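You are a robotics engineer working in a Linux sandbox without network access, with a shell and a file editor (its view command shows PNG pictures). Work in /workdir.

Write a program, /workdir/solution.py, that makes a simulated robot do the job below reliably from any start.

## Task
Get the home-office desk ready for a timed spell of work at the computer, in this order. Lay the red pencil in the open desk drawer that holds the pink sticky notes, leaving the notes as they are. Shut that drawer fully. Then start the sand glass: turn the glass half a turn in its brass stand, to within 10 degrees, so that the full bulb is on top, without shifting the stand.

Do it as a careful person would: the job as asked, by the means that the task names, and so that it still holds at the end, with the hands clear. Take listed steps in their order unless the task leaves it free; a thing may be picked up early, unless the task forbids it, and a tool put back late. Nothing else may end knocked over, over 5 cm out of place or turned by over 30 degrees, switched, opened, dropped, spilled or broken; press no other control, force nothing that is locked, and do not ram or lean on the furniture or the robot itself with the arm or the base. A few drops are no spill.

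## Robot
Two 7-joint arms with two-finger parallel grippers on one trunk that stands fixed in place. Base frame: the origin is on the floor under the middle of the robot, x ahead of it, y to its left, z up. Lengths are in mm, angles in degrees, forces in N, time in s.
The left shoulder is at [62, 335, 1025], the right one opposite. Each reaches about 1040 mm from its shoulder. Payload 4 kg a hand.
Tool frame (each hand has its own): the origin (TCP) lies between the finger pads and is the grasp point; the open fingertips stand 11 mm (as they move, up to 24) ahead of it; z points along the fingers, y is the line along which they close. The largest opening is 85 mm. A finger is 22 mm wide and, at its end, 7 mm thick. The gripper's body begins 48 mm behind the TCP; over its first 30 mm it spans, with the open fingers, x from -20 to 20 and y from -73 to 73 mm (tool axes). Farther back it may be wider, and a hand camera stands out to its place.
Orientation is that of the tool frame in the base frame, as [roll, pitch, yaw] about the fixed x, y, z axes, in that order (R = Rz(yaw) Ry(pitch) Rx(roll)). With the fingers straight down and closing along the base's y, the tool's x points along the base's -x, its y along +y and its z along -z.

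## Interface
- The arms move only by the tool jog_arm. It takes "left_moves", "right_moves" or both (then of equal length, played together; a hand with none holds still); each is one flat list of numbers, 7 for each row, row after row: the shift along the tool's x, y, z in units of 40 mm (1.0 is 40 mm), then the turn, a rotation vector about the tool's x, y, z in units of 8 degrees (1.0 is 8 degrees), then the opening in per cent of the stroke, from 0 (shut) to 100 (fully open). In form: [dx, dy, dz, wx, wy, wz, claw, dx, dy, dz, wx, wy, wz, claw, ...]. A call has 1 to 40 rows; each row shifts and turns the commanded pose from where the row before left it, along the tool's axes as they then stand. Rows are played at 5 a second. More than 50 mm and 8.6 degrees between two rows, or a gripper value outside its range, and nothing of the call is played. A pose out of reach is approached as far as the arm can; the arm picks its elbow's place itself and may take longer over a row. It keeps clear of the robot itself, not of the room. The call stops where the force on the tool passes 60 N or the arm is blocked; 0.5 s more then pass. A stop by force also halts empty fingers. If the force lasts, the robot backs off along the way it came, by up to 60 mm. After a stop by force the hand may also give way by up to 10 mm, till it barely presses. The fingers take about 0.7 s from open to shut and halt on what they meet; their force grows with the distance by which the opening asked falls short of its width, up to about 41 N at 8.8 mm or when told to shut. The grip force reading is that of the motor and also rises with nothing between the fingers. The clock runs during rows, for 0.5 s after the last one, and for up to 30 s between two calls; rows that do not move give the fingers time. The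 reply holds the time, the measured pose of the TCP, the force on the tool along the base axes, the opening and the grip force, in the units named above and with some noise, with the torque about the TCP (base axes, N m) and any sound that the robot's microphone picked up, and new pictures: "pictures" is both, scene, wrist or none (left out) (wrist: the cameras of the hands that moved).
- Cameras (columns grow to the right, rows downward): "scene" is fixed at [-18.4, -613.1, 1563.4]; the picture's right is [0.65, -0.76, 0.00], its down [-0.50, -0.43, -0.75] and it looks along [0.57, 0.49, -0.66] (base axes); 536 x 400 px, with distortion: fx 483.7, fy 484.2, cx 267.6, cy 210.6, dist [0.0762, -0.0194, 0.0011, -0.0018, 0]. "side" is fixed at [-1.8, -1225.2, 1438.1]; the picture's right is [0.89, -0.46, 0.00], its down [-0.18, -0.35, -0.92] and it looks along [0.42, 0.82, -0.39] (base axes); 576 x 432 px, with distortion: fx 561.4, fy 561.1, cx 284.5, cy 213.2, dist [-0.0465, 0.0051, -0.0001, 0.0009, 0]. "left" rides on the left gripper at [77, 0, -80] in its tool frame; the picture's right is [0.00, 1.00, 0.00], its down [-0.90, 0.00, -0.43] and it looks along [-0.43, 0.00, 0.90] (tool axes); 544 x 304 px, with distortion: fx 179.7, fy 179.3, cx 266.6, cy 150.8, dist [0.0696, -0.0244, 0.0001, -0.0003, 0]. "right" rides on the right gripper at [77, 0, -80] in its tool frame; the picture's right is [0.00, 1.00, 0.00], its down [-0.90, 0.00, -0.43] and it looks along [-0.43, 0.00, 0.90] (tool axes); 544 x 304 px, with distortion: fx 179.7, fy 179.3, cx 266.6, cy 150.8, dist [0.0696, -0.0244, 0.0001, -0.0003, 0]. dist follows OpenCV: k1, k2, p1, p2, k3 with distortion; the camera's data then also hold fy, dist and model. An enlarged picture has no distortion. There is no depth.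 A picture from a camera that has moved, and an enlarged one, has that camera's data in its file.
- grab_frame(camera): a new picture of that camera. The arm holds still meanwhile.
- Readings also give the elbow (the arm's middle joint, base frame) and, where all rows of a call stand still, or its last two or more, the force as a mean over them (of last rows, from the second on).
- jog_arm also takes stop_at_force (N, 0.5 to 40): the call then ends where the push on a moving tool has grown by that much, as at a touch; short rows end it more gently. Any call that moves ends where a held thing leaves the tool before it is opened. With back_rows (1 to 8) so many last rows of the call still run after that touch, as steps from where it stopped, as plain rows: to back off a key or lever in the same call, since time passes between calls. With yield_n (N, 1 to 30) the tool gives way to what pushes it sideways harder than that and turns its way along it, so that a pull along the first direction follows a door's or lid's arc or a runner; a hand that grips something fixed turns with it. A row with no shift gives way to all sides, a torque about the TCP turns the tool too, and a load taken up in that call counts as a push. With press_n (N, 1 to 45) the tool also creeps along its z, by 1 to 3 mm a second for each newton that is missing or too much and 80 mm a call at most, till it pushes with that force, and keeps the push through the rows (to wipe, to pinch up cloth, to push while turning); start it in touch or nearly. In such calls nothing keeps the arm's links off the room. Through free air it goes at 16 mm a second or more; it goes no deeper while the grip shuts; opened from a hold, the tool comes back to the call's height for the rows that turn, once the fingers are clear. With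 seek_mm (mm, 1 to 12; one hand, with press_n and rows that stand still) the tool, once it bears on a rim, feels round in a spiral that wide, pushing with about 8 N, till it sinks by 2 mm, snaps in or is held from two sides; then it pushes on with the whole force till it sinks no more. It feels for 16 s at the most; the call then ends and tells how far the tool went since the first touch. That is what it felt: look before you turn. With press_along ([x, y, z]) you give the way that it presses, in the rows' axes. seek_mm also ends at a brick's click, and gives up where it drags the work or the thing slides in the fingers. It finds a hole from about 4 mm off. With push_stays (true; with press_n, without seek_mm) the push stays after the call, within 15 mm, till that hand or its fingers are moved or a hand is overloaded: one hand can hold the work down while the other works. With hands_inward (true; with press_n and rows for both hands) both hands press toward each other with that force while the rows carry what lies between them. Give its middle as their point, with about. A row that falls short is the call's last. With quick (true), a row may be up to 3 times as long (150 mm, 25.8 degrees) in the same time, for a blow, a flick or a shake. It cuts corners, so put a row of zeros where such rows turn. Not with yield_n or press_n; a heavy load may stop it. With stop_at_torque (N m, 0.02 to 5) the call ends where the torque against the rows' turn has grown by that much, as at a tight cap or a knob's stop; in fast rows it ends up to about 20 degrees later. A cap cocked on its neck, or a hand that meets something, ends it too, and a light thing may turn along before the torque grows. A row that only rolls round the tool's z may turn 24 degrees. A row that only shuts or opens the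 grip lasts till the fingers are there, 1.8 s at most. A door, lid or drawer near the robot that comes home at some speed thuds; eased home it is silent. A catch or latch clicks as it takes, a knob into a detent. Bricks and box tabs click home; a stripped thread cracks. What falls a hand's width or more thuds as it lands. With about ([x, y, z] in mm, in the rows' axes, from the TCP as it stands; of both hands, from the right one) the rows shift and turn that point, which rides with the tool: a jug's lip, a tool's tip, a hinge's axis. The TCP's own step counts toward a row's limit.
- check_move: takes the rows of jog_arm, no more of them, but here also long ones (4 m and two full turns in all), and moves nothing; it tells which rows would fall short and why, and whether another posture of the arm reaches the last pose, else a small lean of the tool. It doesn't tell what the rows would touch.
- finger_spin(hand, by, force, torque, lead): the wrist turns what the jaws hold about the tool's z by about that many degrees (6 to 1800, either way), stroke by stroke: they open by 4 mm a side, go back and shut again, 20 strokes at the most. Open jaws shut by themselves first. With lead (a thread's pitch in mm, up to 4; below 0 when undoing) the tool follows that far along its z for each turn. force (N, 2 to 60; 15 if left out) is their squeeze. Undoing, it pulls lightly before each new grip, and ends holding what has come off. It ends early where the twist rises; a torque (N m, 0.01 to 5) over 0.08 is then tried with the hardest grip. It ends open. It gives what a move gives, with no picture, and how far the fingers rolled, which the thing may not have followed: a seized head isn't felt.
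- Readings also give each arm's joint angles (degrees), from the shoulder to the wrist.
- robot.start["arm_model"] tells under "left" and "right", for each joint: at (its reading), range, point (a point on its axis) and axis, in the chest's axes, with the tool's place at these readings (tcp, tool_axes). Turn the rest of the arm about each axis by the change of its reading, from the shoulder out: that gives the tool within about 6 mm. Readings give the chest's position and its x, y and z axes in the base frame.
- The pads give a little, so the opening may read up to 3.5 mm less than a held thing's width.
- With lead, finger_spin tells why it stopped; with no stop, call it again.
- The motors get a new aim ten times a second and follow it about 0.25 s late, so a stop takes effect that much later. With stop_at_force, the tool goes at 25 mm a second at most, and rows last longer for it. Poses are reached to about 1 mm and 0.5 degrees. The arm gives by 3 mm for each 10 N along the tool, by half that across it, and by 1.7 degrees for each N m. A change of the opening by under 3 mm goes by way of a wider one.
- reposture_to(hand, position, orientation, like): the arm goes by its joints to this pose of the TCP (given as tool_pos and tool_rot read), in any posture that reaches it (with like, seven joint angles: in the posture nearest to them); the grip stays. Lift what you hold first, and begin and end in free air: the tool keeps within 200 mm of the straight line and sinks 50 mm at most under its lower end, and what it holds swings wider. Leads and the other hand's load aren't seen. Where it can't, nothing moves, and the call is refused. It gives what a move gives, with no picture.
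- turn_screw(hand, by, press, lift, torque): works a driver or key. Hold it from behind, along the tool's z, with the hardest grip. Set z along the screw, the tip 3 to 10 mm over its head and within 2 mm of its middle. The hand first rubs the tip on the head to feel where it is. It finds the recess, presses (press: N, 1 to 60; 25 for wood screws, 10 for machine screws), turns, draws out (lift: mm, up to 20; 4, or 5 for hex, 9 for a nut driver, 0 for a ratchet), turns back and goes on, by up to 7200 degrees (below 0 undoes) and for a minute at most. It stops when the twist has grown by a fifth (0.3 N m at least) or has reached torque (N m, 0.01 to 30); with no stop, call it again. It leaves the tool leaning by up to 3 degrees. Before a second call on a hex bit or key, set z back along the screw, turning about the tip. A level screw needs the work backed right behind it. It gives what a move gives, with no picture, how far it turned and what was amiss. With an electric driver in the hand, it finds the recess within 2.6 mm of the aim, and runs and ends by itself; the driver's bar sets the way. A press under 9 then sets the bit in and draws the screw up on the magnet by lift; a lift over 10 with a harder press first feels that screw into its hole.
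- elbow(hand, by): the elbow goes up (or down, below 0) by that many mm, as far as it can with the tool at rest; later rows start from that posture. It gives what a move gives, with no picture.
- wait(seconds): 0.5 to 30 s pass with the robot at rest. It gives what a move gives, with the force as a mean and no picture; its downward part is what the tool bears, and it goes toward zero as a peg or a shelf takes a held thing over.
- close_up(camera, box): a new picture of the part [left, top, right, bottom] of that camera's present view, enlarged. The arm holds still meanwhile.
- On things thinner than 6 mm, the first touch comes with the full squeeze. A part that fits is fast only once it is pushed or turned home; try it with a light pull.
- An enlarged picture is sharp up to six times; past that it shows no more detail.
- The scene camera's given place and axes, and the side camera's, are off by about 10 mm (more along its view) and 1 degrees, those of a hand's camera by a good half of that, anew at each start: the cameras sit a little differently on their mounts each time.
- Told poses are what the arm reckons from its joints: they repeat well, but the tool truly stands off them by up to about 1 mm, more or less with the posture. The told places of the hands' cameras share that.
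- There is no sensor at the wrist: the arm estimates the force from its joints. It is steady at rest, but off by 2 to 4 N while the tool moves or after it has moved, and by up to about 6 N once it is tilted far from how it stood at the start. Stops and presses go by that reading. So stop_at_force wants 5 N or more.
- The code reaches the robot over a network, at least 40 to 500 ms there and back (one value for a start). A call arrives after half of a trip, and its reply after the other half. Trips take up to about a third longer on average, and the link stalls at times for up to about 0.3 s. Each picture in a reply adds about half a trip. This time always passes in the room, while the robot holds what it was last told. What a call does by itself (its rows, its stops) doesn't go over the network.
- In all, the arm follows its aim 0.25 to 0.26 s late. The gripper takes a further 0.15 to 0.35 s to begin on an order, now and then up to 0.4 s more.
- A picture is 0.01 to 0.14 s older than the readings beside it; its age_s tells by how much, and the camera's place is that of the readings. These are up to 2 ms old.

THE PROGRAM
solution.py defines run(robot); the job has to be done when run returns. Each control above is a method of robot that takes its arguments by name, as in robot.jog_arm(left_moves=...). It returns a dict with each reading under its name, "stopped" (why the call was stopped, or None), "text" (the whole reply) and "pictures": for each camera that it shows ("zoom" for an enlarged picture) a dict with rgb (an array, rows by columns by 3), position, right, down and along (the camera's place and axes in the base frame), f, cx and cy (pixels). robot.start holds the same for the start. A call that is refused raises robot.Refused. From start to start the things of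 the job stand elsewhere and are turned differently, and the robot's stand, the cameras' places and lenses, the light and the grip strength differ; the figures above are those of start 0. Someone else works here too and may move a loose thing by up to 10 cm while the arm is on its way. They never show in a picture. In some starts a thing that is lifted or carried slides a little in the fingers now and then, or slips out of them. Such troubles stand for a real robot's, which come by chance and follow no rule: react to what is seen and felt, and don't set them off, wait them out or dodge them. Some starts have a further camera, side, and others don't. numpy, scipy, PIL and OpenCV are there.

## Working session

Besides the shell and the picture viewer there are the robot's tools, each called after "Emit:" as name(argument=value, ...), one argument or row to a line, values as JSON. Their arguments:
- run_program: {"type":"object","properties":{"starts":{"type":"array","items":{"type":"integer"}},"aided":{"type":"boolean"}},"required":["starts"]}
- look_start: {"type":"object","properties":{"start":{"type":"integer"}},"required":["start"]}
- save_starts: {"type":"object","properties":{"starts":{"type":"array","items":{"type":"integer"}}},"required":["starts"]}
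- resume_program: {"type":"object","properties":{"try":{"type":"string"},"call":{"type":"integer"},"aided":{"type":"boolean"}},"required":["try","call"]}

Start 0 reads:
time_s: 0.0
left_tool_pos: [458.2, 39.1, 1156.5]
left_tool_rot: [-179.9, 0.1, -180.0]
left_contact_force: [0.0, 0.0, 0.0]
left_torque: [0.0, 0.0, 0.0]
left_finger_gap: 85.3
left_grip_force: 0.1
left_joint angles: [27.4, 27.1, -17.5, 51.9, 8.0, 101.9, 138.7]
left_elbow: [232.1, 248.0, 1400.0]
right_tool_pos: [456.0, -400.1, 1112.4]
right_tool_rot: [-180.0, 0.0, -180.0]
right_contact_force: [0.0, 0.0, 0.0]
right_torque: [0.0, 0.0, 0.0]
right_finger_gap: 85.3
right_grip_force: 0.1
right_joint angles: [40.6, 21.8, 75.7, 82.2, -21.1, 92.0, -146.7]
right_elbow: [189.1, -233.0, 1412.9]
chest position: [0.1, -0.1, 1024.7]
chest axes: [[1.0, -0.0002, 0.0], [0.0002, 1.0, 0.0], [0.0, 0.0, 1.0]]
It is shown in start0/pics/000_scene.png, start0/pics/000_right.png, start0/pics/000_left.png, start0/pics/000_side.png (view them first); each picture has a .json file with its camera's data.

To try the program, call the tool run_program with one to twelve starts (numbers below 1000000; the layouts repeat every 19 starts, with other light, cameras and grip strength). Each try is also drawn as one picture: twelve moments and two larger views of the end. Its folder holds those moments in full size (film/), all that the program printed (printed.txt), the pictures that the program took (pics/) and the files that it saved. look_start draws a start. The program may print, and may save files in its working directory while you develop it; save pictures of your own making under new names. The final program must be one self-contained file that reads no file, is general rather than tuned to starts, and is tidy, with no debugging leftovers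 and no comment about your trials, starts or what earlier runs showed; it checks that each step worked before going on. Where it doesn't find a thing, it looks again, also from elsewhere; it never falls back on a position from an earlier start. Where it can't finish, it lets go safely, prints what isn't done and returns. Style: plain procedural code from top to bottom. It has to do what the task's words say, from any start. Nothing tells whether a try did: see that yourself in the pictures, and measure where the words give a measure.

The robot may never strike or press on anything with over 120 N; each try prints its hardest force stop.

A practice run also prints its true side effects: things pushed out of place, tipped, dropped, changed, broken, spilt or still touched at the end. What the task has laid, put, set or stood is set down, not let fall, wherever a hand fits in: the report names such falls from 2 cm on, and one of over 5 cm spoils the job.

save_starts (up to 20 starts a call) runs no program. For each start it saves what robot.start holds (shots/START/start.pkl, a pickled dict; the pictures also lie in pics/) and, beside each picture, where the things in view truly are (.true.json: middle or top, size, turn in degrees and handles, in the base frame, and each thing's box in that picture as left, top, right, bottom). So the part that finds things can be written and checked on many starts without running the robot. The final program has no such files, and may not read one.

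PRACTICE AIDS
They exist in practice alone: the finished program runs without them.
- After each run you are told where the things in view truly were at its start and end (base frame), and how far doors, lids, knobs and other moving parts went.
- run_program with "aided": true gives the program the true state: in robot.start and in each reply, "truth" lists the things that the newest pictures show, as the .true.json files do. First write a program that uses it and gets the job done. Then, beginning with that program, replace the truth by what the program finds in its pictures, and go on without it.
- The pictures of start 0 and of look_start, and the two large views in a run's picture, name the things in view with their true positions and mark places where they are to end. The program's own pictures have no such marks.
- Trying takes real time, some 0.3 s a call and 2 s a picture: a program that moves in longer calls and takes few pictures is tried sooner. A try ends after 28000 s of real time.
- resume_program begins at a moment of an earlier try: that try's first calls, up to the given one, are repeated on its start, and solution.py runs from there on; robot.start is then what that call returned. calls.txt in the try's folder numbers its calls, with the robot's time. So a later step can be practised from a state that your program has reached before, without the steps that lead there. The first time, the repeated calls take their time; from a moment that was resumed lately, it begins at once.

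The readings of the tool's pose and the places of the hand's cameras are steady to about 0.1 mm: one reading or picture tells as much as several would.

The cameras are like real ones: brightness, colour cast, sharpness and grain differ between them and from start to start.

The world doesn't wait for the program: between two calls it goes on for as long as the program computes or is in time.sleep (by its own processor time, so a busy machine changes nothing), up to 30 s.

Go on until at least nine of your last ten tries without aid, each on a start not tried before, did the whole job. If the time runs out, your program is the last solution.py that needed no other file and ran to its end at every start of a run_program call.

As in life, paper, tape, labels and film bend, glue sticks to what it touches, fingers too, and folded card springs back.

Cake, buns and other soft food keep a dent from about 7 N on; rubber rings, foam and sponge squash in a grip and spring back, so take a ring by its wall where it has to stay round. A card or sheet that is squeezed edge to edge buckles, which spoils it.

```bash
cd /workdir; ls -laR . | head -50; cat start0/pics/*.json; nproc; free -g
```

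```text
.:
total 16
drwxr-xr-x  4 agent agent 4096 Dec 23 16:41 .
drwxr-xr-x 22 root  root  4096 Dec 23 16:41 ..
drwxr-xr-x  2 agent agent 4096 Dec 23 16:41 pics
drwxr-xr-x  3 agent agent 4096 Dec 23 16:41 start0

./pics:
total 8
drwxr-xr-x 2 agent agent 4096 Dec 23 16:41 .
drwxr-xr-x 4 agent agent 4096 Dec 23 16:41 ..

./start0:
total 12
drwxr-xr-x 3 agent agent 4096 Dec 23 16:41 .
drwxr-xr-x 4 agent agent 4096 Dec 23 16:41 ..
drwxr-xr-x 2 agent agent 4096 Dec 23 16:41 pics

./start0/pics:
total 1120
drwxr-xr-x 2 agent agent   4096 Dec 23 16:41 .
drwxr-xr-x 3 agent agent   4096 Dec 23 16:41 ..
-rw-r--r-- 1 agent agent    271 Jan  1  1970 000_left.json
-rw-r--r-- 1 agent agent 234162 Jan  1  1970 000_left.png
-rw-r--r-- 1 agent agent    274 Jan  1  1970 000_right.json
-rw-r--r-- 1 agent agent 246004 Jan  1  1970 000_right.png
-rw-r--r-- 1 agent agent    276 Jan  1  1970 000_scene.json
-rw-r--r-- 1 agent agent 302610 Jan  1  1970 000_scene.png
-rw-r--r-- 1 agent agent    276 Jan  1  1970 000_side.json
-rw-r--r-- 1 agent agent 330502 Jan  1  1970 000_side.png
{"position": [381.1, 39.5, 1236.8], "right": [-0.0005, 1.0, -0.0023], "down": [0.902, 0.0014, 0.4318], "along": [0.4318, -0.0018, -0.902], "f": 179.7, "cx": 266.6, "cy": 150.8, "fy": 179.3, "dist": [0.0696, -0.0244, 0.0001, -0.0003, 0], "model": "radial", "age_s": 0.032}{"position": [378.5, -399.5, 1192.8], "right": [-0.0008, 1.0, -0.0009], "down": [0.9021, 0.0011, 0.4316], "along": [0.4316, -0.0005, -0.9021], "f": 179.7, "cx": 266.6, "cy": 150.8, "fy": 179.3, "dist": [0.0696, -0.0244, 0.0001, -0.0003, 0], "model": "radial", "age_s": 0.04}{"position": [-18.4, -613.1, 1563.4], "right": [0.6498, -0.7601, 0.0], "down": [-0.5024, -0.4295, -0.7504], "along": [0.5704, 0.4876, -0.6609], "f": 483.7, "cx": 267.6, "cy": 210.6,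 "fy": 484.2, "dist": [0.0762, -0.0194, 0.0011, -0.0018, 0], "model": "radial", "age_s": 0.053}{"position": [-1.8, -1225.2, 1438.1], "right": [0.8873, -0.4613, 0.0], "down": [-0.1795, -0.3453, -0.9212], "along": [0.4249, 0.8173, -0.3892], "f": 561.4, "cx": 284.5, "cy": 213.2, "fy": 561.1, "dist": [-0.0465, 0.0051, -0.0001, 0.0009, 0], "model": "radial", "age_s": 0.062}2
               total        used        free      shared  buff/cache   available
Mem:               3           0           3           0           0           3
Swap:              0           0           0
```

View /workdir/start0/pics/000_scene.png

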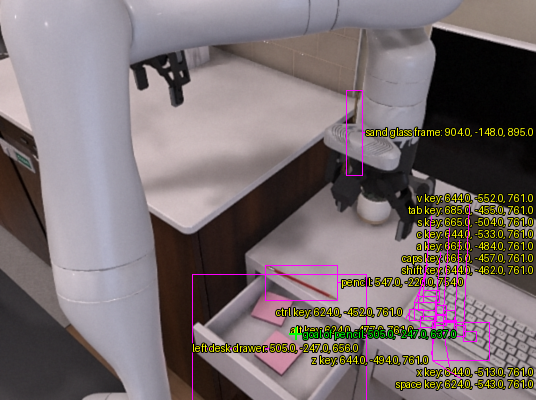

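View /workdir/start0/pics/000_right.png

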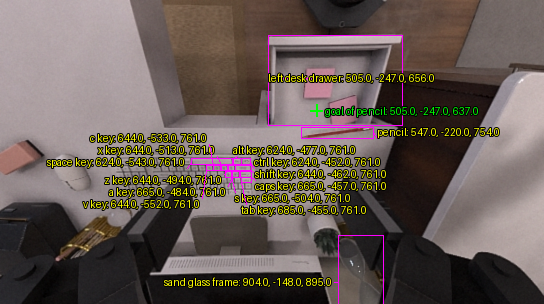

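View /workdir/start0/pics/000_left.png

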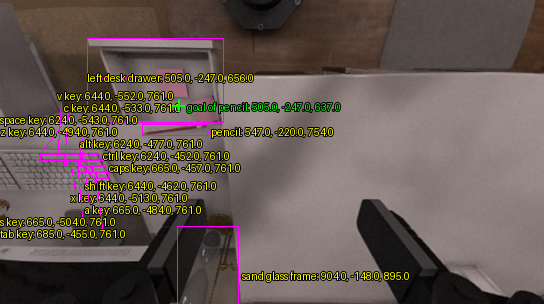

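View /workdir/start0/pics/000_side.png

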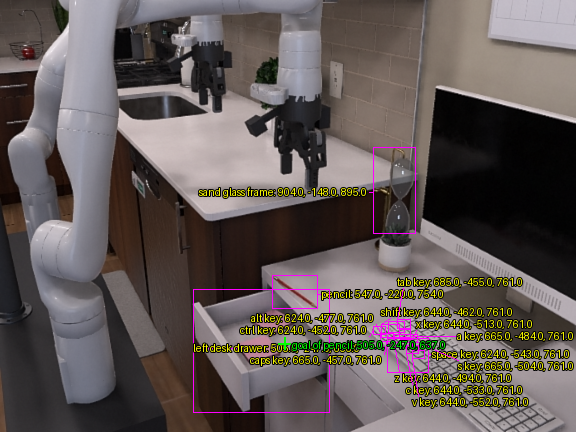

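Emit:
save_starts(
  starts=[0,1,2,3,4,5,6,7,8,9,10,11,12,13,14,15,16,17,18],
)

```text
shots/0: start.pkl, pics/000_scene.true.json, pics/000_right.true.json, pics/000_left.true.json, pics/000_side.true.json
shots/1: start.pkl, pics/000_scene.true.json, pics/000_right.true.json, pics/000_left.true.json, pics/000_side.true.json
shots/2: start.pkl, pics/000_scene.true.json, pics/000_right.true.json, pics/000_left.true.json, pics/000_side.true.json
shots/3: start.pkl, pics/000_scene.true.json, pics/000_right.true.json, pics/000_left.true.json, pics/000_side.true.json
shots/4: start.pkl, pics/000_scene.true.json, pics/000_right.true.json, pics/000_left.true.json, pics/000_side.true.json
shots/5: start.pkl, pics/000_scene.true.json, pics/000_right.true.json, pics/000_left.true.json, pics/000_side.true.json
shots/6: start.pkl, pics/000_scene.true.json, pics/000_right.true.json, pics/000_left.true.json, pics/000_side.true.json
shots/7: start.pkl, pics/000_scene.true.json, pics/000_right.true.json, pics/000_left.true.json, pics/000_side.true.json
shots/8: start.pkl, pics/000_scene.true.json, pics/000_right.true.json, pics/000_left.true.json, pics/000_side.true.json
shots/9: start.pkl, pics/000_scene.true.json, pics/000_right.true.json, pics/000_left.true.json, pics/000_side.true.json
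shots/10: start.pkl, pics/000_scene.true.json, pics/000_right.true.json, pics/000_left.true.json, pics/000_side.true.json
shots/11: start.pkl, pics/000_scene.true.json, pics/000_right.true.json, pics/000_left.true.json, pics/000_side.true.json
shots/12: start.pkl, pics/000_scene.true.json, pics/000_right.true.json, pics/000_left.true.json, pics/000_side.true.json
shots/13: start.pkl, pics/000_scene.true.json, pics/000_right.true.json, pics/000_left.true.json, pics/000_side.true.json
shots/14: start.pkl, pics/000_scene.true.json, pics/000_right.true.json, pics/000_left.true.json, pics/000_side.true.json
shots/15: start.pkl, pics/000_scene.true.json, pics/000_right.true.json, pics/000_left.true.json, pics/000_side.true.json
shots/16: start.pkl, pics/000_scene.true.json, pics/000_right.true.json, pics/000_left.true.json, pics/000_side.true.json
shots/17: start.pkl, pics/000_scene.true.json, pics/000_right.true.json, pics/000_left.true.json, pics/000_side.true.json
shots/18: start.pkl, pics/000_scene.true.json, pics/000_right.true.json, pics/000_left.true.json, pics/000_side.true.json
```

```bash
cd /workdir; ls shots/0 shots/0/pics; cat shots/0/pics/000_side.true.json | head -c 3000; echo; python3 -c "
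import pickle
d=pickle.load(open('shots/0/start.pkl','rb'))
for k,v in d.items():
    if k=='pictures':
        for c,p in v.items(): print(c,{a:(b if a!='rgb' else b.shape) for a,b in p.items()})
    else: print(k,v)
"
```

```text
shots/0:
pics
start.pkl

shots/0/pics:
000_left.json
000_left.png
000_left.true.json
000_right.json
000_right.png
000_right.true.json
000_scene.json
000_scene.png
000_scene.true.json
000_side.json
000_side.png
000_side.true.json
{"time_s": 0.0, "things": [{"name": "pencil", "centre": [547.0, -220.0, 754.0], "size": [172.0, 8.0, 8.0], "yaw": -82.0, "tilt": 0, "foot_top_z": [750.0, 758.0], "box": [272, 275, 317, 308]}, {"name": "left desk drawer floor", "top": [505.0, -247.0, 637.0], "size": [245.0, 280.0], "yaw": -90.0}, {"name": "left desk drawer", "centre": [505.0, -247.0, 656.0], "handles": [[345.0, -247.0, 614.0]], "moves": "slides", "axis": [-1.0, 0.0, 0.0], "now": 200.0, "shut_open": [0.0, 320.0], "box": [193, 289, 329, 412]}, {"name": "sand glass frame", "centre": [904.0, -148.0, 895.0], "handles": [[904.0, -61.0, 895.0]], "moves": "turns", "axis": [0.0, -1.0, 0.0], "pivot": [904.0, -149.0, 895.0], "now": 0.0, "shut_open": [0.0, 180.0], "box": [373, 147, 415, 233]}, {"name": "ctrl key", "centre": [624.0, -452.0, 761.0], "handles": [[624.0, -452.0, 762.0]], "moves": "slides", "axis": [0.0, 0.0, -1.0], "now": -0.0, "shut_open": [0.0, 2.0], "box": [373, 326, 385, 334]}, {"name": "alt key", "centre": [624.0, -477.0, 761.0], "handles": [[624.0, -477.0, 762.0]], "moves": "slides", "axis": [0.0, 0.0, -1.0], "now": -0.0, "shut_open": [0.0, 2.0], "box": [380, 333, 393, 341]}, {"name": "shift key", "centre": [644.0, -462.0, 761.0], "handles": [[644.0, -462.0, 762.0]], "moves": "slides", "axis": [0.0, 0.0, -1.0], "now": -0.0, "shut_open": [0.0, 2.0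], "box": [381, 324, 399, 337]}, {"name": "z key", "centre": [644.0, -494.0, 761.0], "handles": [[644.0, -494.0, 762.0]], "moves": "slides", "axis": [0.0, 0.0, -1.0], "now": -0.0, "shut_open": [0.0, 2.0], "box": [394, 334, 405, 342]}, {"name": "caps key", "centre": [665.0, -457.0, 761.0], "handles": [[665.0, -457.0, 762.0]], "moves": "slides", "axis": [0.0, 0.0, -1.0], "now": -0.0, "shut_open": [0.0, 2.0], "box": [388, 321, 404, 332]}, {"name": "x key", "centre": [644.0, -513.0, 761.0], "handles": [[644.0, -513.0, 762.0]], "moves": "slides", "axis": [0.0, 0.0, -1.0], "now": -0.0, "shut_open": [0.0, 2.0], "box": [400, 339, 412, 347]}, {"name": "space key", "centre": [624.0, -543.0, 761.0], "handles": [[624.0, -543.0, 762.0]], "moves": "slides", "axis": [0.0, 0.0, -1.0], "now": -0.0, "shut_open": [0.0, 2.0], "box": [387, 338, 428, 372]}, {"name": "a key", "centre": [665.0, -484.0, 761.0], "handles": [[665.0, -484.0, 762.0]], "moves": "slides", "axis": [0.0, 0.0, -1.0], "now": -0.0, "shut_open": [0.0, 2.0], "box": [399, 329, 410, 337]}, {"name": "c key", "centre": [644.0, -533.0, 761.0], "handles": [[644.0, -533.0, 762.0]], "moves": "slides", "axis": [0.0, 0.0, -1.0], "now": -0.0, "shut_open": [0.0, 2.0], "box": [406, 345, 418, 353]}, {"name": "s key", "centre": [665.0, -504.0, 761.0], "handles": [[665.0, -504.0, 762.0]], "moves": "slides", "axis": [0.0, 0.0, -1.0], "now": -0.0, "shut_open": [0.0, 2.0], "box": [405, 334, 417, 342]}, {"name": "tab key", "centre": [685.0, -455.0, 761.0], "handles": [[685.0, -455.0, 762.0]], "moves": "slides", "axis": [0.0, 0.0, -1.0], "now": -0.0, "shut_open": [0.0, 2.0], "box": [397, 319, 410, 328]}, {"
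stopped None
text time_s: 0.0
left_tool_pos: [458.2, 39.1, 1156.5]
left_tool_rot: [-179.9, 0.1, -180.0]
left_contact_force: [0.0, 0.0, 0.0]
left_torque: [0.0, 0.0, 0.0]
left_finger_gap: 85.3
left_grip_force: 0.1
left_joint angles: [27.4, 27.1, -17.5, 51.9, 8.0, 101.9, 138.7]
left_elbow: [232.1, 248.0, 1400.0]
right_tool_pos: [456.0, -400.1, 1112.4]
right_tool_rot: [-180.0, 0.0, -180.0]
right_contact_force: [0.0, 0.0, 0.0]
right_torque: [0.0, 0.0, 0.0]
right_finger_gap: 85.3
right_grip_force: 0.1
right_joint angles: [40.6, 21.8, 75.7, 82.2, -21.1, 92.0, -146.7]
right_elbow: [189.1, -233.0, 1412.9]
chest position: [0.1, -0.1, 1024.7]
chest axes: [[1.0, -0.0002, 0.0], [0.0002, 1.0, 0.0], [0.0, 0.0, 1.0]]
time_s 0.0
left_tool_pos [458.2, 39.1, 1156.5]
left_tool_rot [-179.9, 0.1, -180.0]
left_contact_force [0.0, 0.0, 0.0]
left_torque [0.0, 0.0, 0.0]
left_finger_gap 85.3
left_grip_force 0.1
left_joint angles [27.4, 27.1, -17.5, 51.9, 8.0, 101.9, 138.7]
left_elbow [232.1, 248.0, 1400.0]
right_tool_pos [456.0, -400.1, 1112.4]
right_tool_rot [-180.0, 0.0, -180.0]
right_contact_force [0.0, 0.0, 0.0]
right_torque [0.0, 0.0, 0.0]
right_finger_gap 85.3
right_grip_force 0.1
right_joint angles [40.6, 21.8, 75.7, 82.2, -21.1, 92.0, -146.7]
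right_elbow [189.1, -233.0, 1412.9]
chest position [0.1, -0.1, 1024.7]
chest axes [[1.0, -0.0002, 0.0], [0.0002, 1.0, 0.0], [0.0, 0.0, 1.0]]
scene {'position': array([ -18.4, -613.1, 1563.4]), 'right': array([ 0.6498, -0.7601,  0.    ]), 'down': array([-0.5024, -0.4295, -0.7504]), 'along': array([ 0.5704,  0.4876, -0.6609]), 'f': 483.7, 'cx': 267.6, 'cy': 210.6, 'fy': 484.2, 'dist': array([ 0.0762, -0.0194,  0.0011, -0.0018,  0.    ]), 'model': 'radial', 'age_s': 0.053, 'rgb': (400, 536, 3)}
right {'position': array([ 378.5, -399.5, 1192.8]), 'right': array([-8.e-04,  1.e+00, -9.e-04]), 'down': array([0.9021, 0.0011, 0.4316]), 'along': array([ 4.316e-01, -5.000e-04, -9.021e-01]), 'f': 179.7, 'cx': 266.6, 'cy': 150.8, 'fy': 179.3, 'dist': array([ 0.0696, -0.0244,  0.0001, -0.0003,  0.    ]), 'model': 'radial', 'age_s': 0.04, 'rgb': (304, 544, 3)}
left {'position': array([ 381.1,   39.5, 1236.8]), 'right': array([-5.0e-04,  1.0e+00, -2.3e-03]), 'down': array([0.902 , 0.0014, 0.4318]), 'along': array([ 0.4318, -0.0018, -0.902 ]), 'f': 179.7, 'cx': 266.6, 'cy': 150.8, 'fy': 179.3, 'dist': array([ 0.0696, -0.0244,  0.0001, -0.0003,  0.    ]), 'model': 'radial', 'age_s': 0.032, 'rgb': (304, 544, 3)}
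side {'position': array([   -1.8, -1225.2,  1438.1]), 'right': array([ 0.8873, -0.4613,  0.    ]), 'down': array([-0.1795, -0.3453, -0.9212]), 'along': array([ 0.4249,  0.8173, -0.3892]), 'f': 561.4, 'cx': 284.5, 'cy': 213.2, 'fy': 561.1, 'dist': array([-0.0465,  0.0051, -0.0001,  0.0009,  0.    ]), 'model': 'radial', 'age_s': 0.062, 'rgb': (432, 576, 3)}
arm_model {'left': {'at': [27.37, 27.14, -17.46, 51.88, 8.01, 101.85, 138.66], 'range': [[-175.0, 175.0], [-126.0, 126.0], [-175.0, 175.0], [2.0, 145.0], [-175.0, 175.0], [-117.0, 117.0], [-175.0, 175.0]], 'point': [[60.0, 330.0, -128.4], [62.5, 334.8, 0.0], [150.6, 296.3, 187.2], [231.6, 247.6, 375.3], [380.4, 108.3, 419.3], [458.1, 39.7, 441.2], [458.1, 39.3, 273.8]], 'axis': [[0.0, 0.0, -1.0], [0.4597, 0.888, 0.0], [0.4051, -0.2097, 0.8899], [0.6757, 0.7244, -0.1369], [0.7346, -0.6461, 0.207], [0.6605, 0.7508, -0.0006], [0.0009, -0.0015, -1.0]], 'slides': [False, False, False, False, False, False, False], 'tcp': [458.2, 39.1, 131.7], 'tool_axes': [[-1.0, -0.0001, -0.0009], [-0.0001, 1.0, -0.0015], [0.0009, -0.0015, -1.0]]}, 'right': {'at': [40.56, 21.77, 75.66, 82.19, -21.07, 91.96, -146.7], 'range': [[-175.0, 175.0], [-126.0, 126.0], [-175.0, 175.0], [2.0, 145.0], [-175.0, 175.0], [-117.0, 117.0], [-175.0, 175.0]], 'point': [[60.0, -330.0, -128.4], [63.5, -334.1, 0.0], [126.9, -288.2, 195.4], [189.5, -232.6, 388.5], [367.0, -341.9, 393.5], [455.6, -399.9, 397.2], [455.8, -399.8, 229.8]], 'axis': [[0.0, 0.0, 1.0], [-0.6502, 0.7598, 0.0], [-0.2817, -0.2411, -0.9287], [0.5226, 0.7732, -0.3593], [-0.8355, 0.5484, -0.0352], [0.5487, 0.836, -0.0001], [-0.0007, 0.0005, 1.0]], 'slides': [False, False, False, False, False, False, False], 'tcp': [455.9, -399.9, 87.7], 'tool_axes': [[-1.0, -0.0004, -0.0007], [-0.0004, 1.0, -0.0005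], [0.0007, -0.0005, -1.0]]}}
```

```bash
cd /workdir; python3 -c "
import json,glob,pickle
for s in range(19):
    seen={}
    for f in glob.glob(f'shots/{s}/pics/*.true.json'):
        j=json.load(open(f))
        L=j if isinstance(j,list) else j.get('things',j)
        for t in L:
            if 'key' in t['name']: continue
            seen[t['name']]={k:v for k,v in t.items() if k not in ('box','name')}
    d=pickle.load(open(f'shots/{s}/start.pkl','rb'))
    print(s,d['left_tool_pos'],d['right_tool_pos'],list(d['pictures']))
    for k,v in seen.items(): print('   ',k,v)
"
```

```text
0 [458.2, 39.1, 1156.5] [456.0, -400.1, 1112.4] ['scene', 'right', 'left', 'side']
    pencil {'centre': [547.0, -220.0, 754.0], 'size': [172.0, 8.0, 8.0], 'yaw': -82.0, 'tilt': 0, 'foot_top_z': [750.0, 758.0]}
    left desk drawer floor {'top': [505.0, -247.0, 637.0], 'size': [245.0, 280.0], 'yaw': -90.0}
    left desk drawer {'centre': [505.0, -247.0, 656.0], 'handles': [[345.0, -247.0, 614.0]], 'moves': 'slides', 'axis': [-1.0, 0.0, 0.0], 'now': 200.0, 'shut_open': [0.0, 320.0]}
    sand glass frame {'centre': [904.0, -148.0, 895.0], 'handles': [[904.0, -61.0, 895.0]], 'moves': 'turns', 'axis': [0.0, -1.0, 0.0], 'pivot': [904.0, -149.0, 895.0], 'now': 0.0, 'shut_open': [0.0, 180.0]}
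1 [294.6, 456.5, 1141.3] [374.9, 31.9, 1053.0] ['scene', 'right', 'left', 'side']
    pencil {'centre': [666.0, 414.0, 754.0], 'size': [172.0, 8.0, 8.0], 'yaw': -159.0, 'tilt': 0, 'foot_top_z': [750.0, 758.0]}
    left desk drawer floor {'top': [496.0, 289.0, 637.0], 'size': [245.0, 280.0], 'yaw': -45.0}
    left desk drawer {'centre': [496.0, 289.0, 656.0], 'handles': [[383.0, 176.0, 614.0]], 'moves': 'slides', 'axis': [-0.71, -0.71, 0.0], 'now': 200.0, 'shut_open': [0.0, 320.0]}
    sand glass frame {'centre': [739.0, 637.0, 895.0], 'handles': [[678.0, 698.0, 895.0]], 'moves': 'turns', 'axis': [0.71, -0.71, 0.0], 'pivot': [740.0, 636.0, 895.0], 'now': 0.0, 'shut_open': [0.0, 180.0]}
2 [339.9, 162.2, 1180.1] [431.7, -157.4, 1102.6] ['scene', 'right', 'left', 'side']
    pencil {'centre': [615.0, -76.0, 754.0], 'size': [172.0, 8.0, 8.0], 'yaw': -136.0, 'tilt': 0, 'foot_top_z': [750.0, 758.0]}
    left desk drawer floor {'top': [455.0, 3.0, 637.0], 'size': [245.0, 280.0], 'yaw': -90.0}
    left desk drawer {'centre': [455.0, 3.0, 656.0], 'handles': [[295.0, 3.0, 614.0]], 'moves': 'slides', 'axis': [-1.0, 0.0, 0.0], 'now': 200.0, 'shut_open': [0.0, 320.0]}
    sand glass frame {'centre': [854.0, 100.0, 895.0], 'handles': [[854.0, 187.0, 895.0]], 'moves': 'turns', 'axis': [0.0, -1.0, 0.0], 'pivot': [854.0, 99.0, 895.0], 'now': 0.0, 'shut_open': [0.0, 180.0]}
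3 [454.1, 69.0, 1078.1] [422.6, -400.9, 1162.0] ['scene', 'right', 'left', 'side']
    pencil {'centre': [702.0, -446.0, 754.0], 'size': [172.0, 8.0, 8.0], 'yaw': 11.0, 'tilt': 0, 'foot_top_z': [750.0, 758.0]}
    left desk drawer floor {'top': [555.0, -297.0, 637.0], 'size': [245.0, 280.0], 'yaw': -90.0}
    left desk drawer {'centre': [555.0, -297.0, 656.0], 'handles': [[395.0, -297.0, 614.0]], 'moves': 'slides', 'axis': [-1.0, 0.0, 0.0], 'now': 200.0, 'shut_open': [0.0, 320.0]}
    sand glass frame {'centre': [922.0, -223.0, 895.0], 'handles': [[922.0, -136.0, 895.0]], 'moves': 'turns', 'axis': [0.0, -1.0, 0.0], 'pivot': [922.0, -224.0, 895.0], 'now': 0.0, 'shut_open': [0.0, 180.0]}
4 [394.1, 236.7, 1142.2] [453.3, -77.9, 1105.9] ['scene', 'right', 'left', 'side']
    pencil {'centre': [887.0, 104.0, 754.0], 'size': [172.0, 8.0, 8.0], 'yaw': -111.0, 'tilt': 0, 'foot_top_z': [750.0, 758.0]}
    left desk drawer floor {'top': [744.0, 42.0, 637.0], 'size': [245.0, 280.0], 'yaw': -45.0}
    left desk drawer {'centre': [744.0, 42.0, 656.0], 'handles': [[630.0, -72.0, 614.0]], 'moves': 'slides', 'axis': [-0.71, -0.71, 0.0], 'now': 200.0, 'shut_open': [0.0, 320.0]}
    sand glass frame {'centre': [973.0, 376.0, 895.0], 'handles': [[912.0, 437.0, 895.0]], 'moves': 'turns', 'axis': [0.71, -0.71, 0.0], 'pivot': [974.0, 375.0, 895.0], 'now': 0.0, 'shut_open': [0.0, 180.0]}
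5 [392.2, 240.3, 1121.5] [430.2, -161.8, 1131.0] ['scene', 'right', 'left', 'side']
    pencil {'centre': [575.0, -185.0, 754.0], 'size': [172.0, 8.0, 8.0], 'yaw': -95.0, 'tilt': 0, 'foot_top_z': [750.0, 758.0]}
    left desk drawer floor {'top': [505.0, 53.0, 637.0], 'size': [245.0, 280.0], 'yaw': -90.0}
    left desk drawer {'centre': [505.0, 53.0, 656.0], 'handles': [[345.0, 53.0, 614.0]], 'moves': 'slides', 'axis': [-1.0, 0.0, 0.0], 'now': 200.0, 'shut_open': [0.0, 320.0]}
    sand glass frame {'centre': [904.0, 86.0, 895.0], 'handles': [[904.0, 173.0, 895.0]], 'moves': 'turns', 'axis': [0.0, -1.0, 0.0], 'pivot': [904.0, 85.0, 895.0], 'now': 0.0, 'shut_open': [0.0, 180.0]}
6 [441.5, 317.1, 1129.4] [451.6, -85.2, 1094.3] ['scene', 'right', 'left', 'side']
    pencil {'centre': [638.0, 145.0, 754.0], 'size': [172.0, 8.0, 8.0], 'yaw': 165.0, 'tilt': 0, 'foot_top_z': [750.0, 758.0]}
    left desk drawer floor {'top': [455.0, 3.0, 637.0], 'size': [245.0, 280.0], 'yaw': -90.0}
    left desk drawer {'centre': [455.0, 3.0, 656.0], 'handles': [[295.0, 3.0, 614.0]], 'moves': 'slides', 'axis': [-1.0, 0.0, 0.0], 'now': 200.0, 'shut_open': [0.0, 320.0]}
    sand glass frame {'centre': [854.0, 46.0, 895.0], 'handles': [[854.0, 133.0, 895.0]], 'moves': 'turns', 'axis': [0.0, -1.0, 0.0], 'pivot': [854.0, 45.0, 895.0], 'now': 0.0, 'shut_open': [0.0, 180.0]}
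7 [479.3, 257.5, 1080.6] [368.7, -77.1, 1164.6] ['scene', 'right', 'left', 'side']
    pencil {'centre': [547.0, -77.0, 754.0], 'size': [172.0, 8.0, 8.0], 'yaw': -21.0, 'tilt': 0, 'foot_top_z': [750.0, 758.0]}
    left desk drawer floor {'top': [455.0, 3.0, 637.0], 'size': [245.0, 280.0], 'yaw': -90.0}
    left desk drawer {'centre': [455.0, 3.0, 656.0], 'handles': [[295.0, 3.0, 614.0]], 'moves': 'slides', 'axis': [-1.0, 0.0, 0.0], 'now': 200.0, 'shut_open': [0.0, 320.0]}
    sand glass frame {'centre': [854.0, 46.0, 895.0], 'handles': [[854.0, 133.0, 895.0]], 'moves': 'turns', 'axis': [0.0, -1.0, 0.0], 'pivot': [854.0, 45.0, 895.0], 'now': 0.0, 'shut_open': [0.0, 180.0]}
8 [433.2, 401.0, 1161.2] [375.9, -11.5, 1140.3] ['scene', 'right', 'left', 'side']
    pencil {'centre': [734.0, 219.0, 754.0], 'size': [172.0, 8.0, 8.0], 'yaw': -86.0, 'tilt': 9, 'foot_top_z': [749.0, 758.0]}
    left desk drawer floor {'top': [555.0, 104.0, 637.0], 'size': [245.0, 280.0], 'yaw': -90.0}
    left desk drawer {'centre': [555.0, 104.0, 656.0], 'handles': [[395.0, 104.0, 614.0]], 'moves': 'slides', 'axis': [-1.0, 0.0, 0.0], 'now': 200.0, 'shut_open': [0.0, 320.0]}
    sand glass frame {'centre': [936.0, 178.0, 895.0], 'handles': [[936.0, 264.0, 895.0]], 'moves': 'turns', 'axis': [0.0, -1.0, 0.0], 'pivot': [936.0, 176.0, 895.0], 'now': 0.0, 'shut_open': [0.0, 180.0]}
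9 [418.6, 190.4, 1129.2] [431.1, -160.7, 1080.8] ['scene', 'right', 'left', 'side']
    pencil {'centre': [627.0, -124.0, 754.0], 'size': [172.0, 8.0, 8.0], 'yaw': -54.0, 'tilt': 0, 'foot_top_z': [750.0, 758.0]}
    left desk drawer floor {'top': [455.0, -96.0, 637.0], 'size': [245.0, 280.0], 'yaw': -90.0}
    left desk drawer {'centre': [455.0, -96.0, 656.0], 'handles': [[295.0, -96.0, 614.0]], 'moves': 'slides', 'axis': [-1.0, 0.0, 0.0], 'now': 200.0, 'shut_open': [0.0, 320.0]}
    sand glass frame {'centre': [822.0, -22.0, 895.0], 'handles': [[822.0, 64.0, 895.0]], 'moves': 'turns', 'axis': [0.0, -1.0, 0.0], 'pivot': [822.0, -24.0, 895.0], 'now': 0.0, 'shut_open': [0.0, 180.0]}
10 [431.1, 160.0, 1077.4] [359.8, -109.8, 1170.4] ['scene', 'right', 'left', 'side']
    pencil {'centre': [654.0, 25.0, 754.0], 'size': [172.0, 8.0, 8.0], 'yaw': -26.0, 'tilt': 0, 'foot_top_z': [750.0, 758.0]}
    left desk drawer floor {'top': [455.0, -97.0, 637.0], 'size': [245.0, 280.0], 'yaw': -90.0}
    left desk drawer {'centre': [455.0, -97.0, 656.0], 'handles': [[295.0, -97.0, 614.0]], 'moves': 'slides', 'axis': [-1.0, 0.0, 0.0], 'now': 200.0, 'shut_open': [0.0, 320.0]}
    sand glass frame {'centre': [876.0, -23.0, 895.0], 'handles': [[876.0, 64.0, 895.0]], 'moves': 'turns', 'axis': [0.0, -1.0, 0.0], 'pivot': [876.0, -24.0, 895.0], 'now': 0.0, 'shut_open': [0.0, 180.0]}
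11 [364.3, 93.2, 1150.0] [447.7, -307.9, 1090.6] ['scene', 'right', 'left', 'side']
    pencil {'centre': [593.0, -213.0, 754.0], 'size': [172.0, 8.0, 8.0], 'yaw': -90.0, 'tilt': 0, 'foot_top_z': [750.0, 758.0]}
    left desk drawer floor {'top': [405.0, -147.0, 637.0], 'size': [245.0, 280.0], 'yaw': -90.0}
    left desk drawer {'centre': [405.0, -147.0, 656.0], 'handles': [[245.0, -147.0, 614.0]], 'moves': 'slides', 'axis': [-1.0, 0.0, 0.0], 'now': 200.0, 'shut_open': [0.0, 320.0]}
    sand glass frame {'centre': [824.0, -73.0, 895.0], 'handles': [[824.0, 14.0, 895.0]], 'moves': 'turns', 'axis': [0.0, -1.0, 0.0], 'pivot': [824.0, -74.0, 895.0], 'now': 0.0, 'shut_open': [0.0, 180.0]}
12 [296.6, 455.6, 1172.4] [370.5, 67.1, 1130.2] ['scene', 'right', 'left', 'side']
    pencil {'centre': [691.0, 432.0, 754.0], 'size': [172.0, 8.0, 8.0], 'yaw': -166.0, 'tilt': 0, 'foot_top_z': [750.0, 758.0]}
    left desk drawer floor {'top': [531.0, 324.0, 637.0], 'size': [245.0, 280.0], 'yaw': -45.0}
    left desk drawer {'centre': [532.0, 324.0, 656.0], 'handles': [[418.0, 211.0, 614.0]], 'moves': 'slides', 'axis': [-0.71, -0.71, 0.0], 'now': 200.0, 'shut_open': [0.0, 320.0]}
    sand glass frame {'centre': [746.0, 674.0, 895.0], 'handles': [[684.0, 735.0, 895.0]], 'moves': 'turns', 'axis': [0.71, -0.71, 0.0], 'pivot': [747.0, 673.0, 895.0], 'now': 0.0, 'shut_open': [0.0, 180.0]}
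13 [439.6, 319.5, 1113.8] [369.8, -69.1, 1158.6] ['scene', 'right', 'left', 'side']
    pencil {'centre': [665.0, 38.0, 754.0], 'size': [172.0, 8.0, 8.0], 'yaw': -93.0, 'tilt': 0, 'foot_top_z': [750.0, 758.0]}
    left desk drawer floor {'top': [455.0, 3.0, 637.0], 'size': [245.0, 280.0], 'yaw': -90.0}
    left desk drawer {'centre': [455.0, 3.0, 656.0], 'handles': [[295.0, 3.0, 614.0]], 'moves': 'slides', 'axis': [-1.0, 0.0, 0.0], 'now': 200.0, 'shut_open': [0.0, 320.0]}
    sand glass frame {'centre': [854.0, 35.0, 895.0], 'handles': [[854.0, 122.0, 895.0]], 'moves': 'turns', 'axis': [0.0, -1.0, 0.0], 'pivot': [854.0, 34.0, 895.0], 'now': 0.0, 'shut_open': [0.0, 180.0]}
14 [389.6, 378.5, 1167.4] [455.9, -62.5, 1100.2] ['scene', 'right', 'left', 'side']
    pencil {'centre': [584.0, 160.0, 754.0], 'size': [172.0, 8.0, 8.0], 'yaw': 168.0, 'tilt': 0, 'foot_top_z': [750.0, 758.0]}
    left desk drawer floor {'top': [455.0, 103.0, 637.0], 'size': [245.0, 280.0], 'yaw': -90.0}
    left desk drawer {'centre': [455.0, 103.0, 656.0], 'handles': [[295.0, 103.0, 614.0]], 'moves': 'slides', 'axis': [-1.0, 0.0, 0.0], 'now': 200.0, 'shut_open': [0.0, 320.0]}
    sand glass frame {'centre': [854.0, 136.0, 895.0], 'handles': [[854.0, 222.0, 895.0]], 'moves': 'turns', 'axis': [0.0, -1.0, 0.0], 'pivot': [854.0, 134.0, 895.0], 'now': -0.0, 'shut_open': [0.0, 180.0]}
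15 [543.4, -11.4, 1101.5] [395.8, -373.4, 1159.2] ['scene', 'right', 'left', 'side']
    pencil {'centre': [700.0, -427.0, 754.0], 'size': [172.0, 8.0, 8.0], 'yaw': 10.0, 'tilt': 0, 'foot_top_z': [750.0, 758.0]}
    left desk drawer floor {'top': [505.0, -347.0, 637.0], 'size': [245.0, 280.0], 'yaw': -90.0}
    left desk drawer {'centre': [505.0, -347.0, 656.0], 'handles': [[345.0, -347.0, 614.0]], 'moves': 'slides', 'axis': [-1.0, 0.0, 0.0], 'now': 200.0, 'shut_open': [0.0, 320.0]}
    sand glass frame {'centre': [873.0, -273.0, 895.0], 'handles': [[873.0, -186.0, 895.0]], 'moves': 'turns', 'axis': [0.0, -1.0, 0.0], 'pivot': [873.0, -274.0, 895.0], 'now': 0.0, 'shut_open': [0.0, 180.0]}
16 [350.6, 137.0, 1181.9] [408.1, -212.4, 1138.1] ['scene', 'right', 'left', 'side']
    pencil {'centre': [801.0, -99.0, 754.0], 'size': [172.0, 8.0, 8.0], 'yaw': -107.0, 'tilt': 0, 'foot_top_z': [750.0, 758.0]}
    left desk drawer floor {'top': [555.0, -97.0, 637.0], 'size': [245.0, 280.0], 'yaw': -90.0}
    left desk drawer {'centre': [555.0, -97.0, 656.0], 'handles': [[395.0, -97.0, 614.0]], 'moves': 'slides', 'axis': [-1.0, 0.0, 0.0], 'now': 200.0, 'shut_open': [0.0, 320.0]}
    sand glass frame {'centre': [954.0, -65.0, 895.0], 'handles': [[954.0, 22.0, 895.0]], 'moves': 'turns', 'axis': [0.0, -1.0, 0.0], 'pivot': [954.0, -66.0, 895.0], 'now': 0.0, 'shut_open': [0.0, 180.0]}
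17 [357.0, 121.1, 1179.2] [410.2, -207.4, 1112.9] ['scene', 'right', 'left', 'side']
    pencil {'centre': [720.0, -119.0, 754.0], 'size': [172.0, 8.0, 8.0], 'yaw': -29.0, 'tilt': 0, 'foot_top_z': [750.0, 758.0]}
    left desk drawer floor {'top': [555.0, -96.0, 637.0], 'size': [245.0, 280.0], 'yaw': -90.0}
    left desk drawer {'centre': [555.0, -96.0, 656.0], 'handles': [[395.0, -96.0, 614.0]], 'moves': 'slides', 'axis': [-1.0, 0.0, 0.0], 'now': 200.0, 'shut_open': [0.0, 320.0]}
    sand glass frame {'centre': [954.0, -34.0, 895.0], 'handles': [[954.0, 52.0, 895.0]], 'moves': 'turns', 'axis': [0.0, -1.0, 0.0], 'pivot': [954.0, -36.0, 895.0], 'now': 0.0, 'shut_open': [0.0, 180.0]}
18 [429.5, 163.3, 1143.3] [402.6, -222.5, 1125.0] ['scene', 'right', 'left', 'side']
    pencil {'centre': [729.0, -130.0, 754.0], 'size': [172.0, 8.0, 8.0], 'yaw': -9.0, 'tilt': 0, 'foot_top_z': [750.0, 758.0]}
    left desk drawer floor {'top': [555.0, -97.0, 637.0], 'size': [245.0, 280.0], 'yaw': -90.0}
    left desk drawer {'centre': [555.0, -97.0, 656.0], 'handles': [[395.0, -97.0, 614.0]], 'moves': 'slides', 'axis': [-1.0, 0.0, 0.0], 'now': 200.0, 'shut_open': [0.0, 320.0]}
    sand glass frame {'centre': [976.0, -23.0, 895.0], 'handles': [[976.0, 64.0, 895.0]], 'moves': 'turns', 'axis': [0.0, -1.0, 0.0], 'pivot': [976.0, -24.0, 895.0], 'now': 0.0, 'shut_open': [0.0, 180.0]}
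```

```bash
cd /workdir; mkdir -p v; cat > mont.py <<'E'
import sys,cv2,numpy as np
def mont(files,out,cols,scale=1.0,labels=None):
    ims=[cv2.imread(f) if isinstance(f,str) else f for f in files]
    ims=[cv2.resize(i,None,fx=scale,fy=scale,interpolation=cv2.INTER_CUBIC if scale>1 else cv2.INTER_AREA) for i in ims]
    h=max(i.shape[0] for i in ims); w=max(i.shape[1] for i in ims)
    rows=(len(ims)+cols-1)//cols
    M=np.zeros((rows*h,cols*w,3),np.uint8)
    for k,i in enumerate(ims):
        r,c=divmod(k,cols)
        i=i.copy()
        lab=labels[k] if labels else (files[k][-28:] if isinstance(files[k],str) else str(k))
        cv2.putText(i,str(lab),(3,12),0,0.42,(0,255,255),1)
        M[r*h:r*h+i.shape[0],c*w:c*w+i.shape[1]]=i
    cv2.imwrite(out,M)
if __name__=='__main__':
    mont(sys.argv[4:],sys.argv[1],int(sys.argv[2]),float(sys.argv[3]))
E
python3 mont.py v/a.png 3 1 shots/{0,1,2,3,4,5,6,7,8}/pics/000_side.png
python3 mont.py v/b.png 3 1 shots/{0,1,2,3,4,5,6,7,8}/pics/000_scene.png
python3 mont.py v/c.png 3 1 shots/{0,1,2,3,4,5}/pics/000_{left,right}.png
```

```text
(no output)
```

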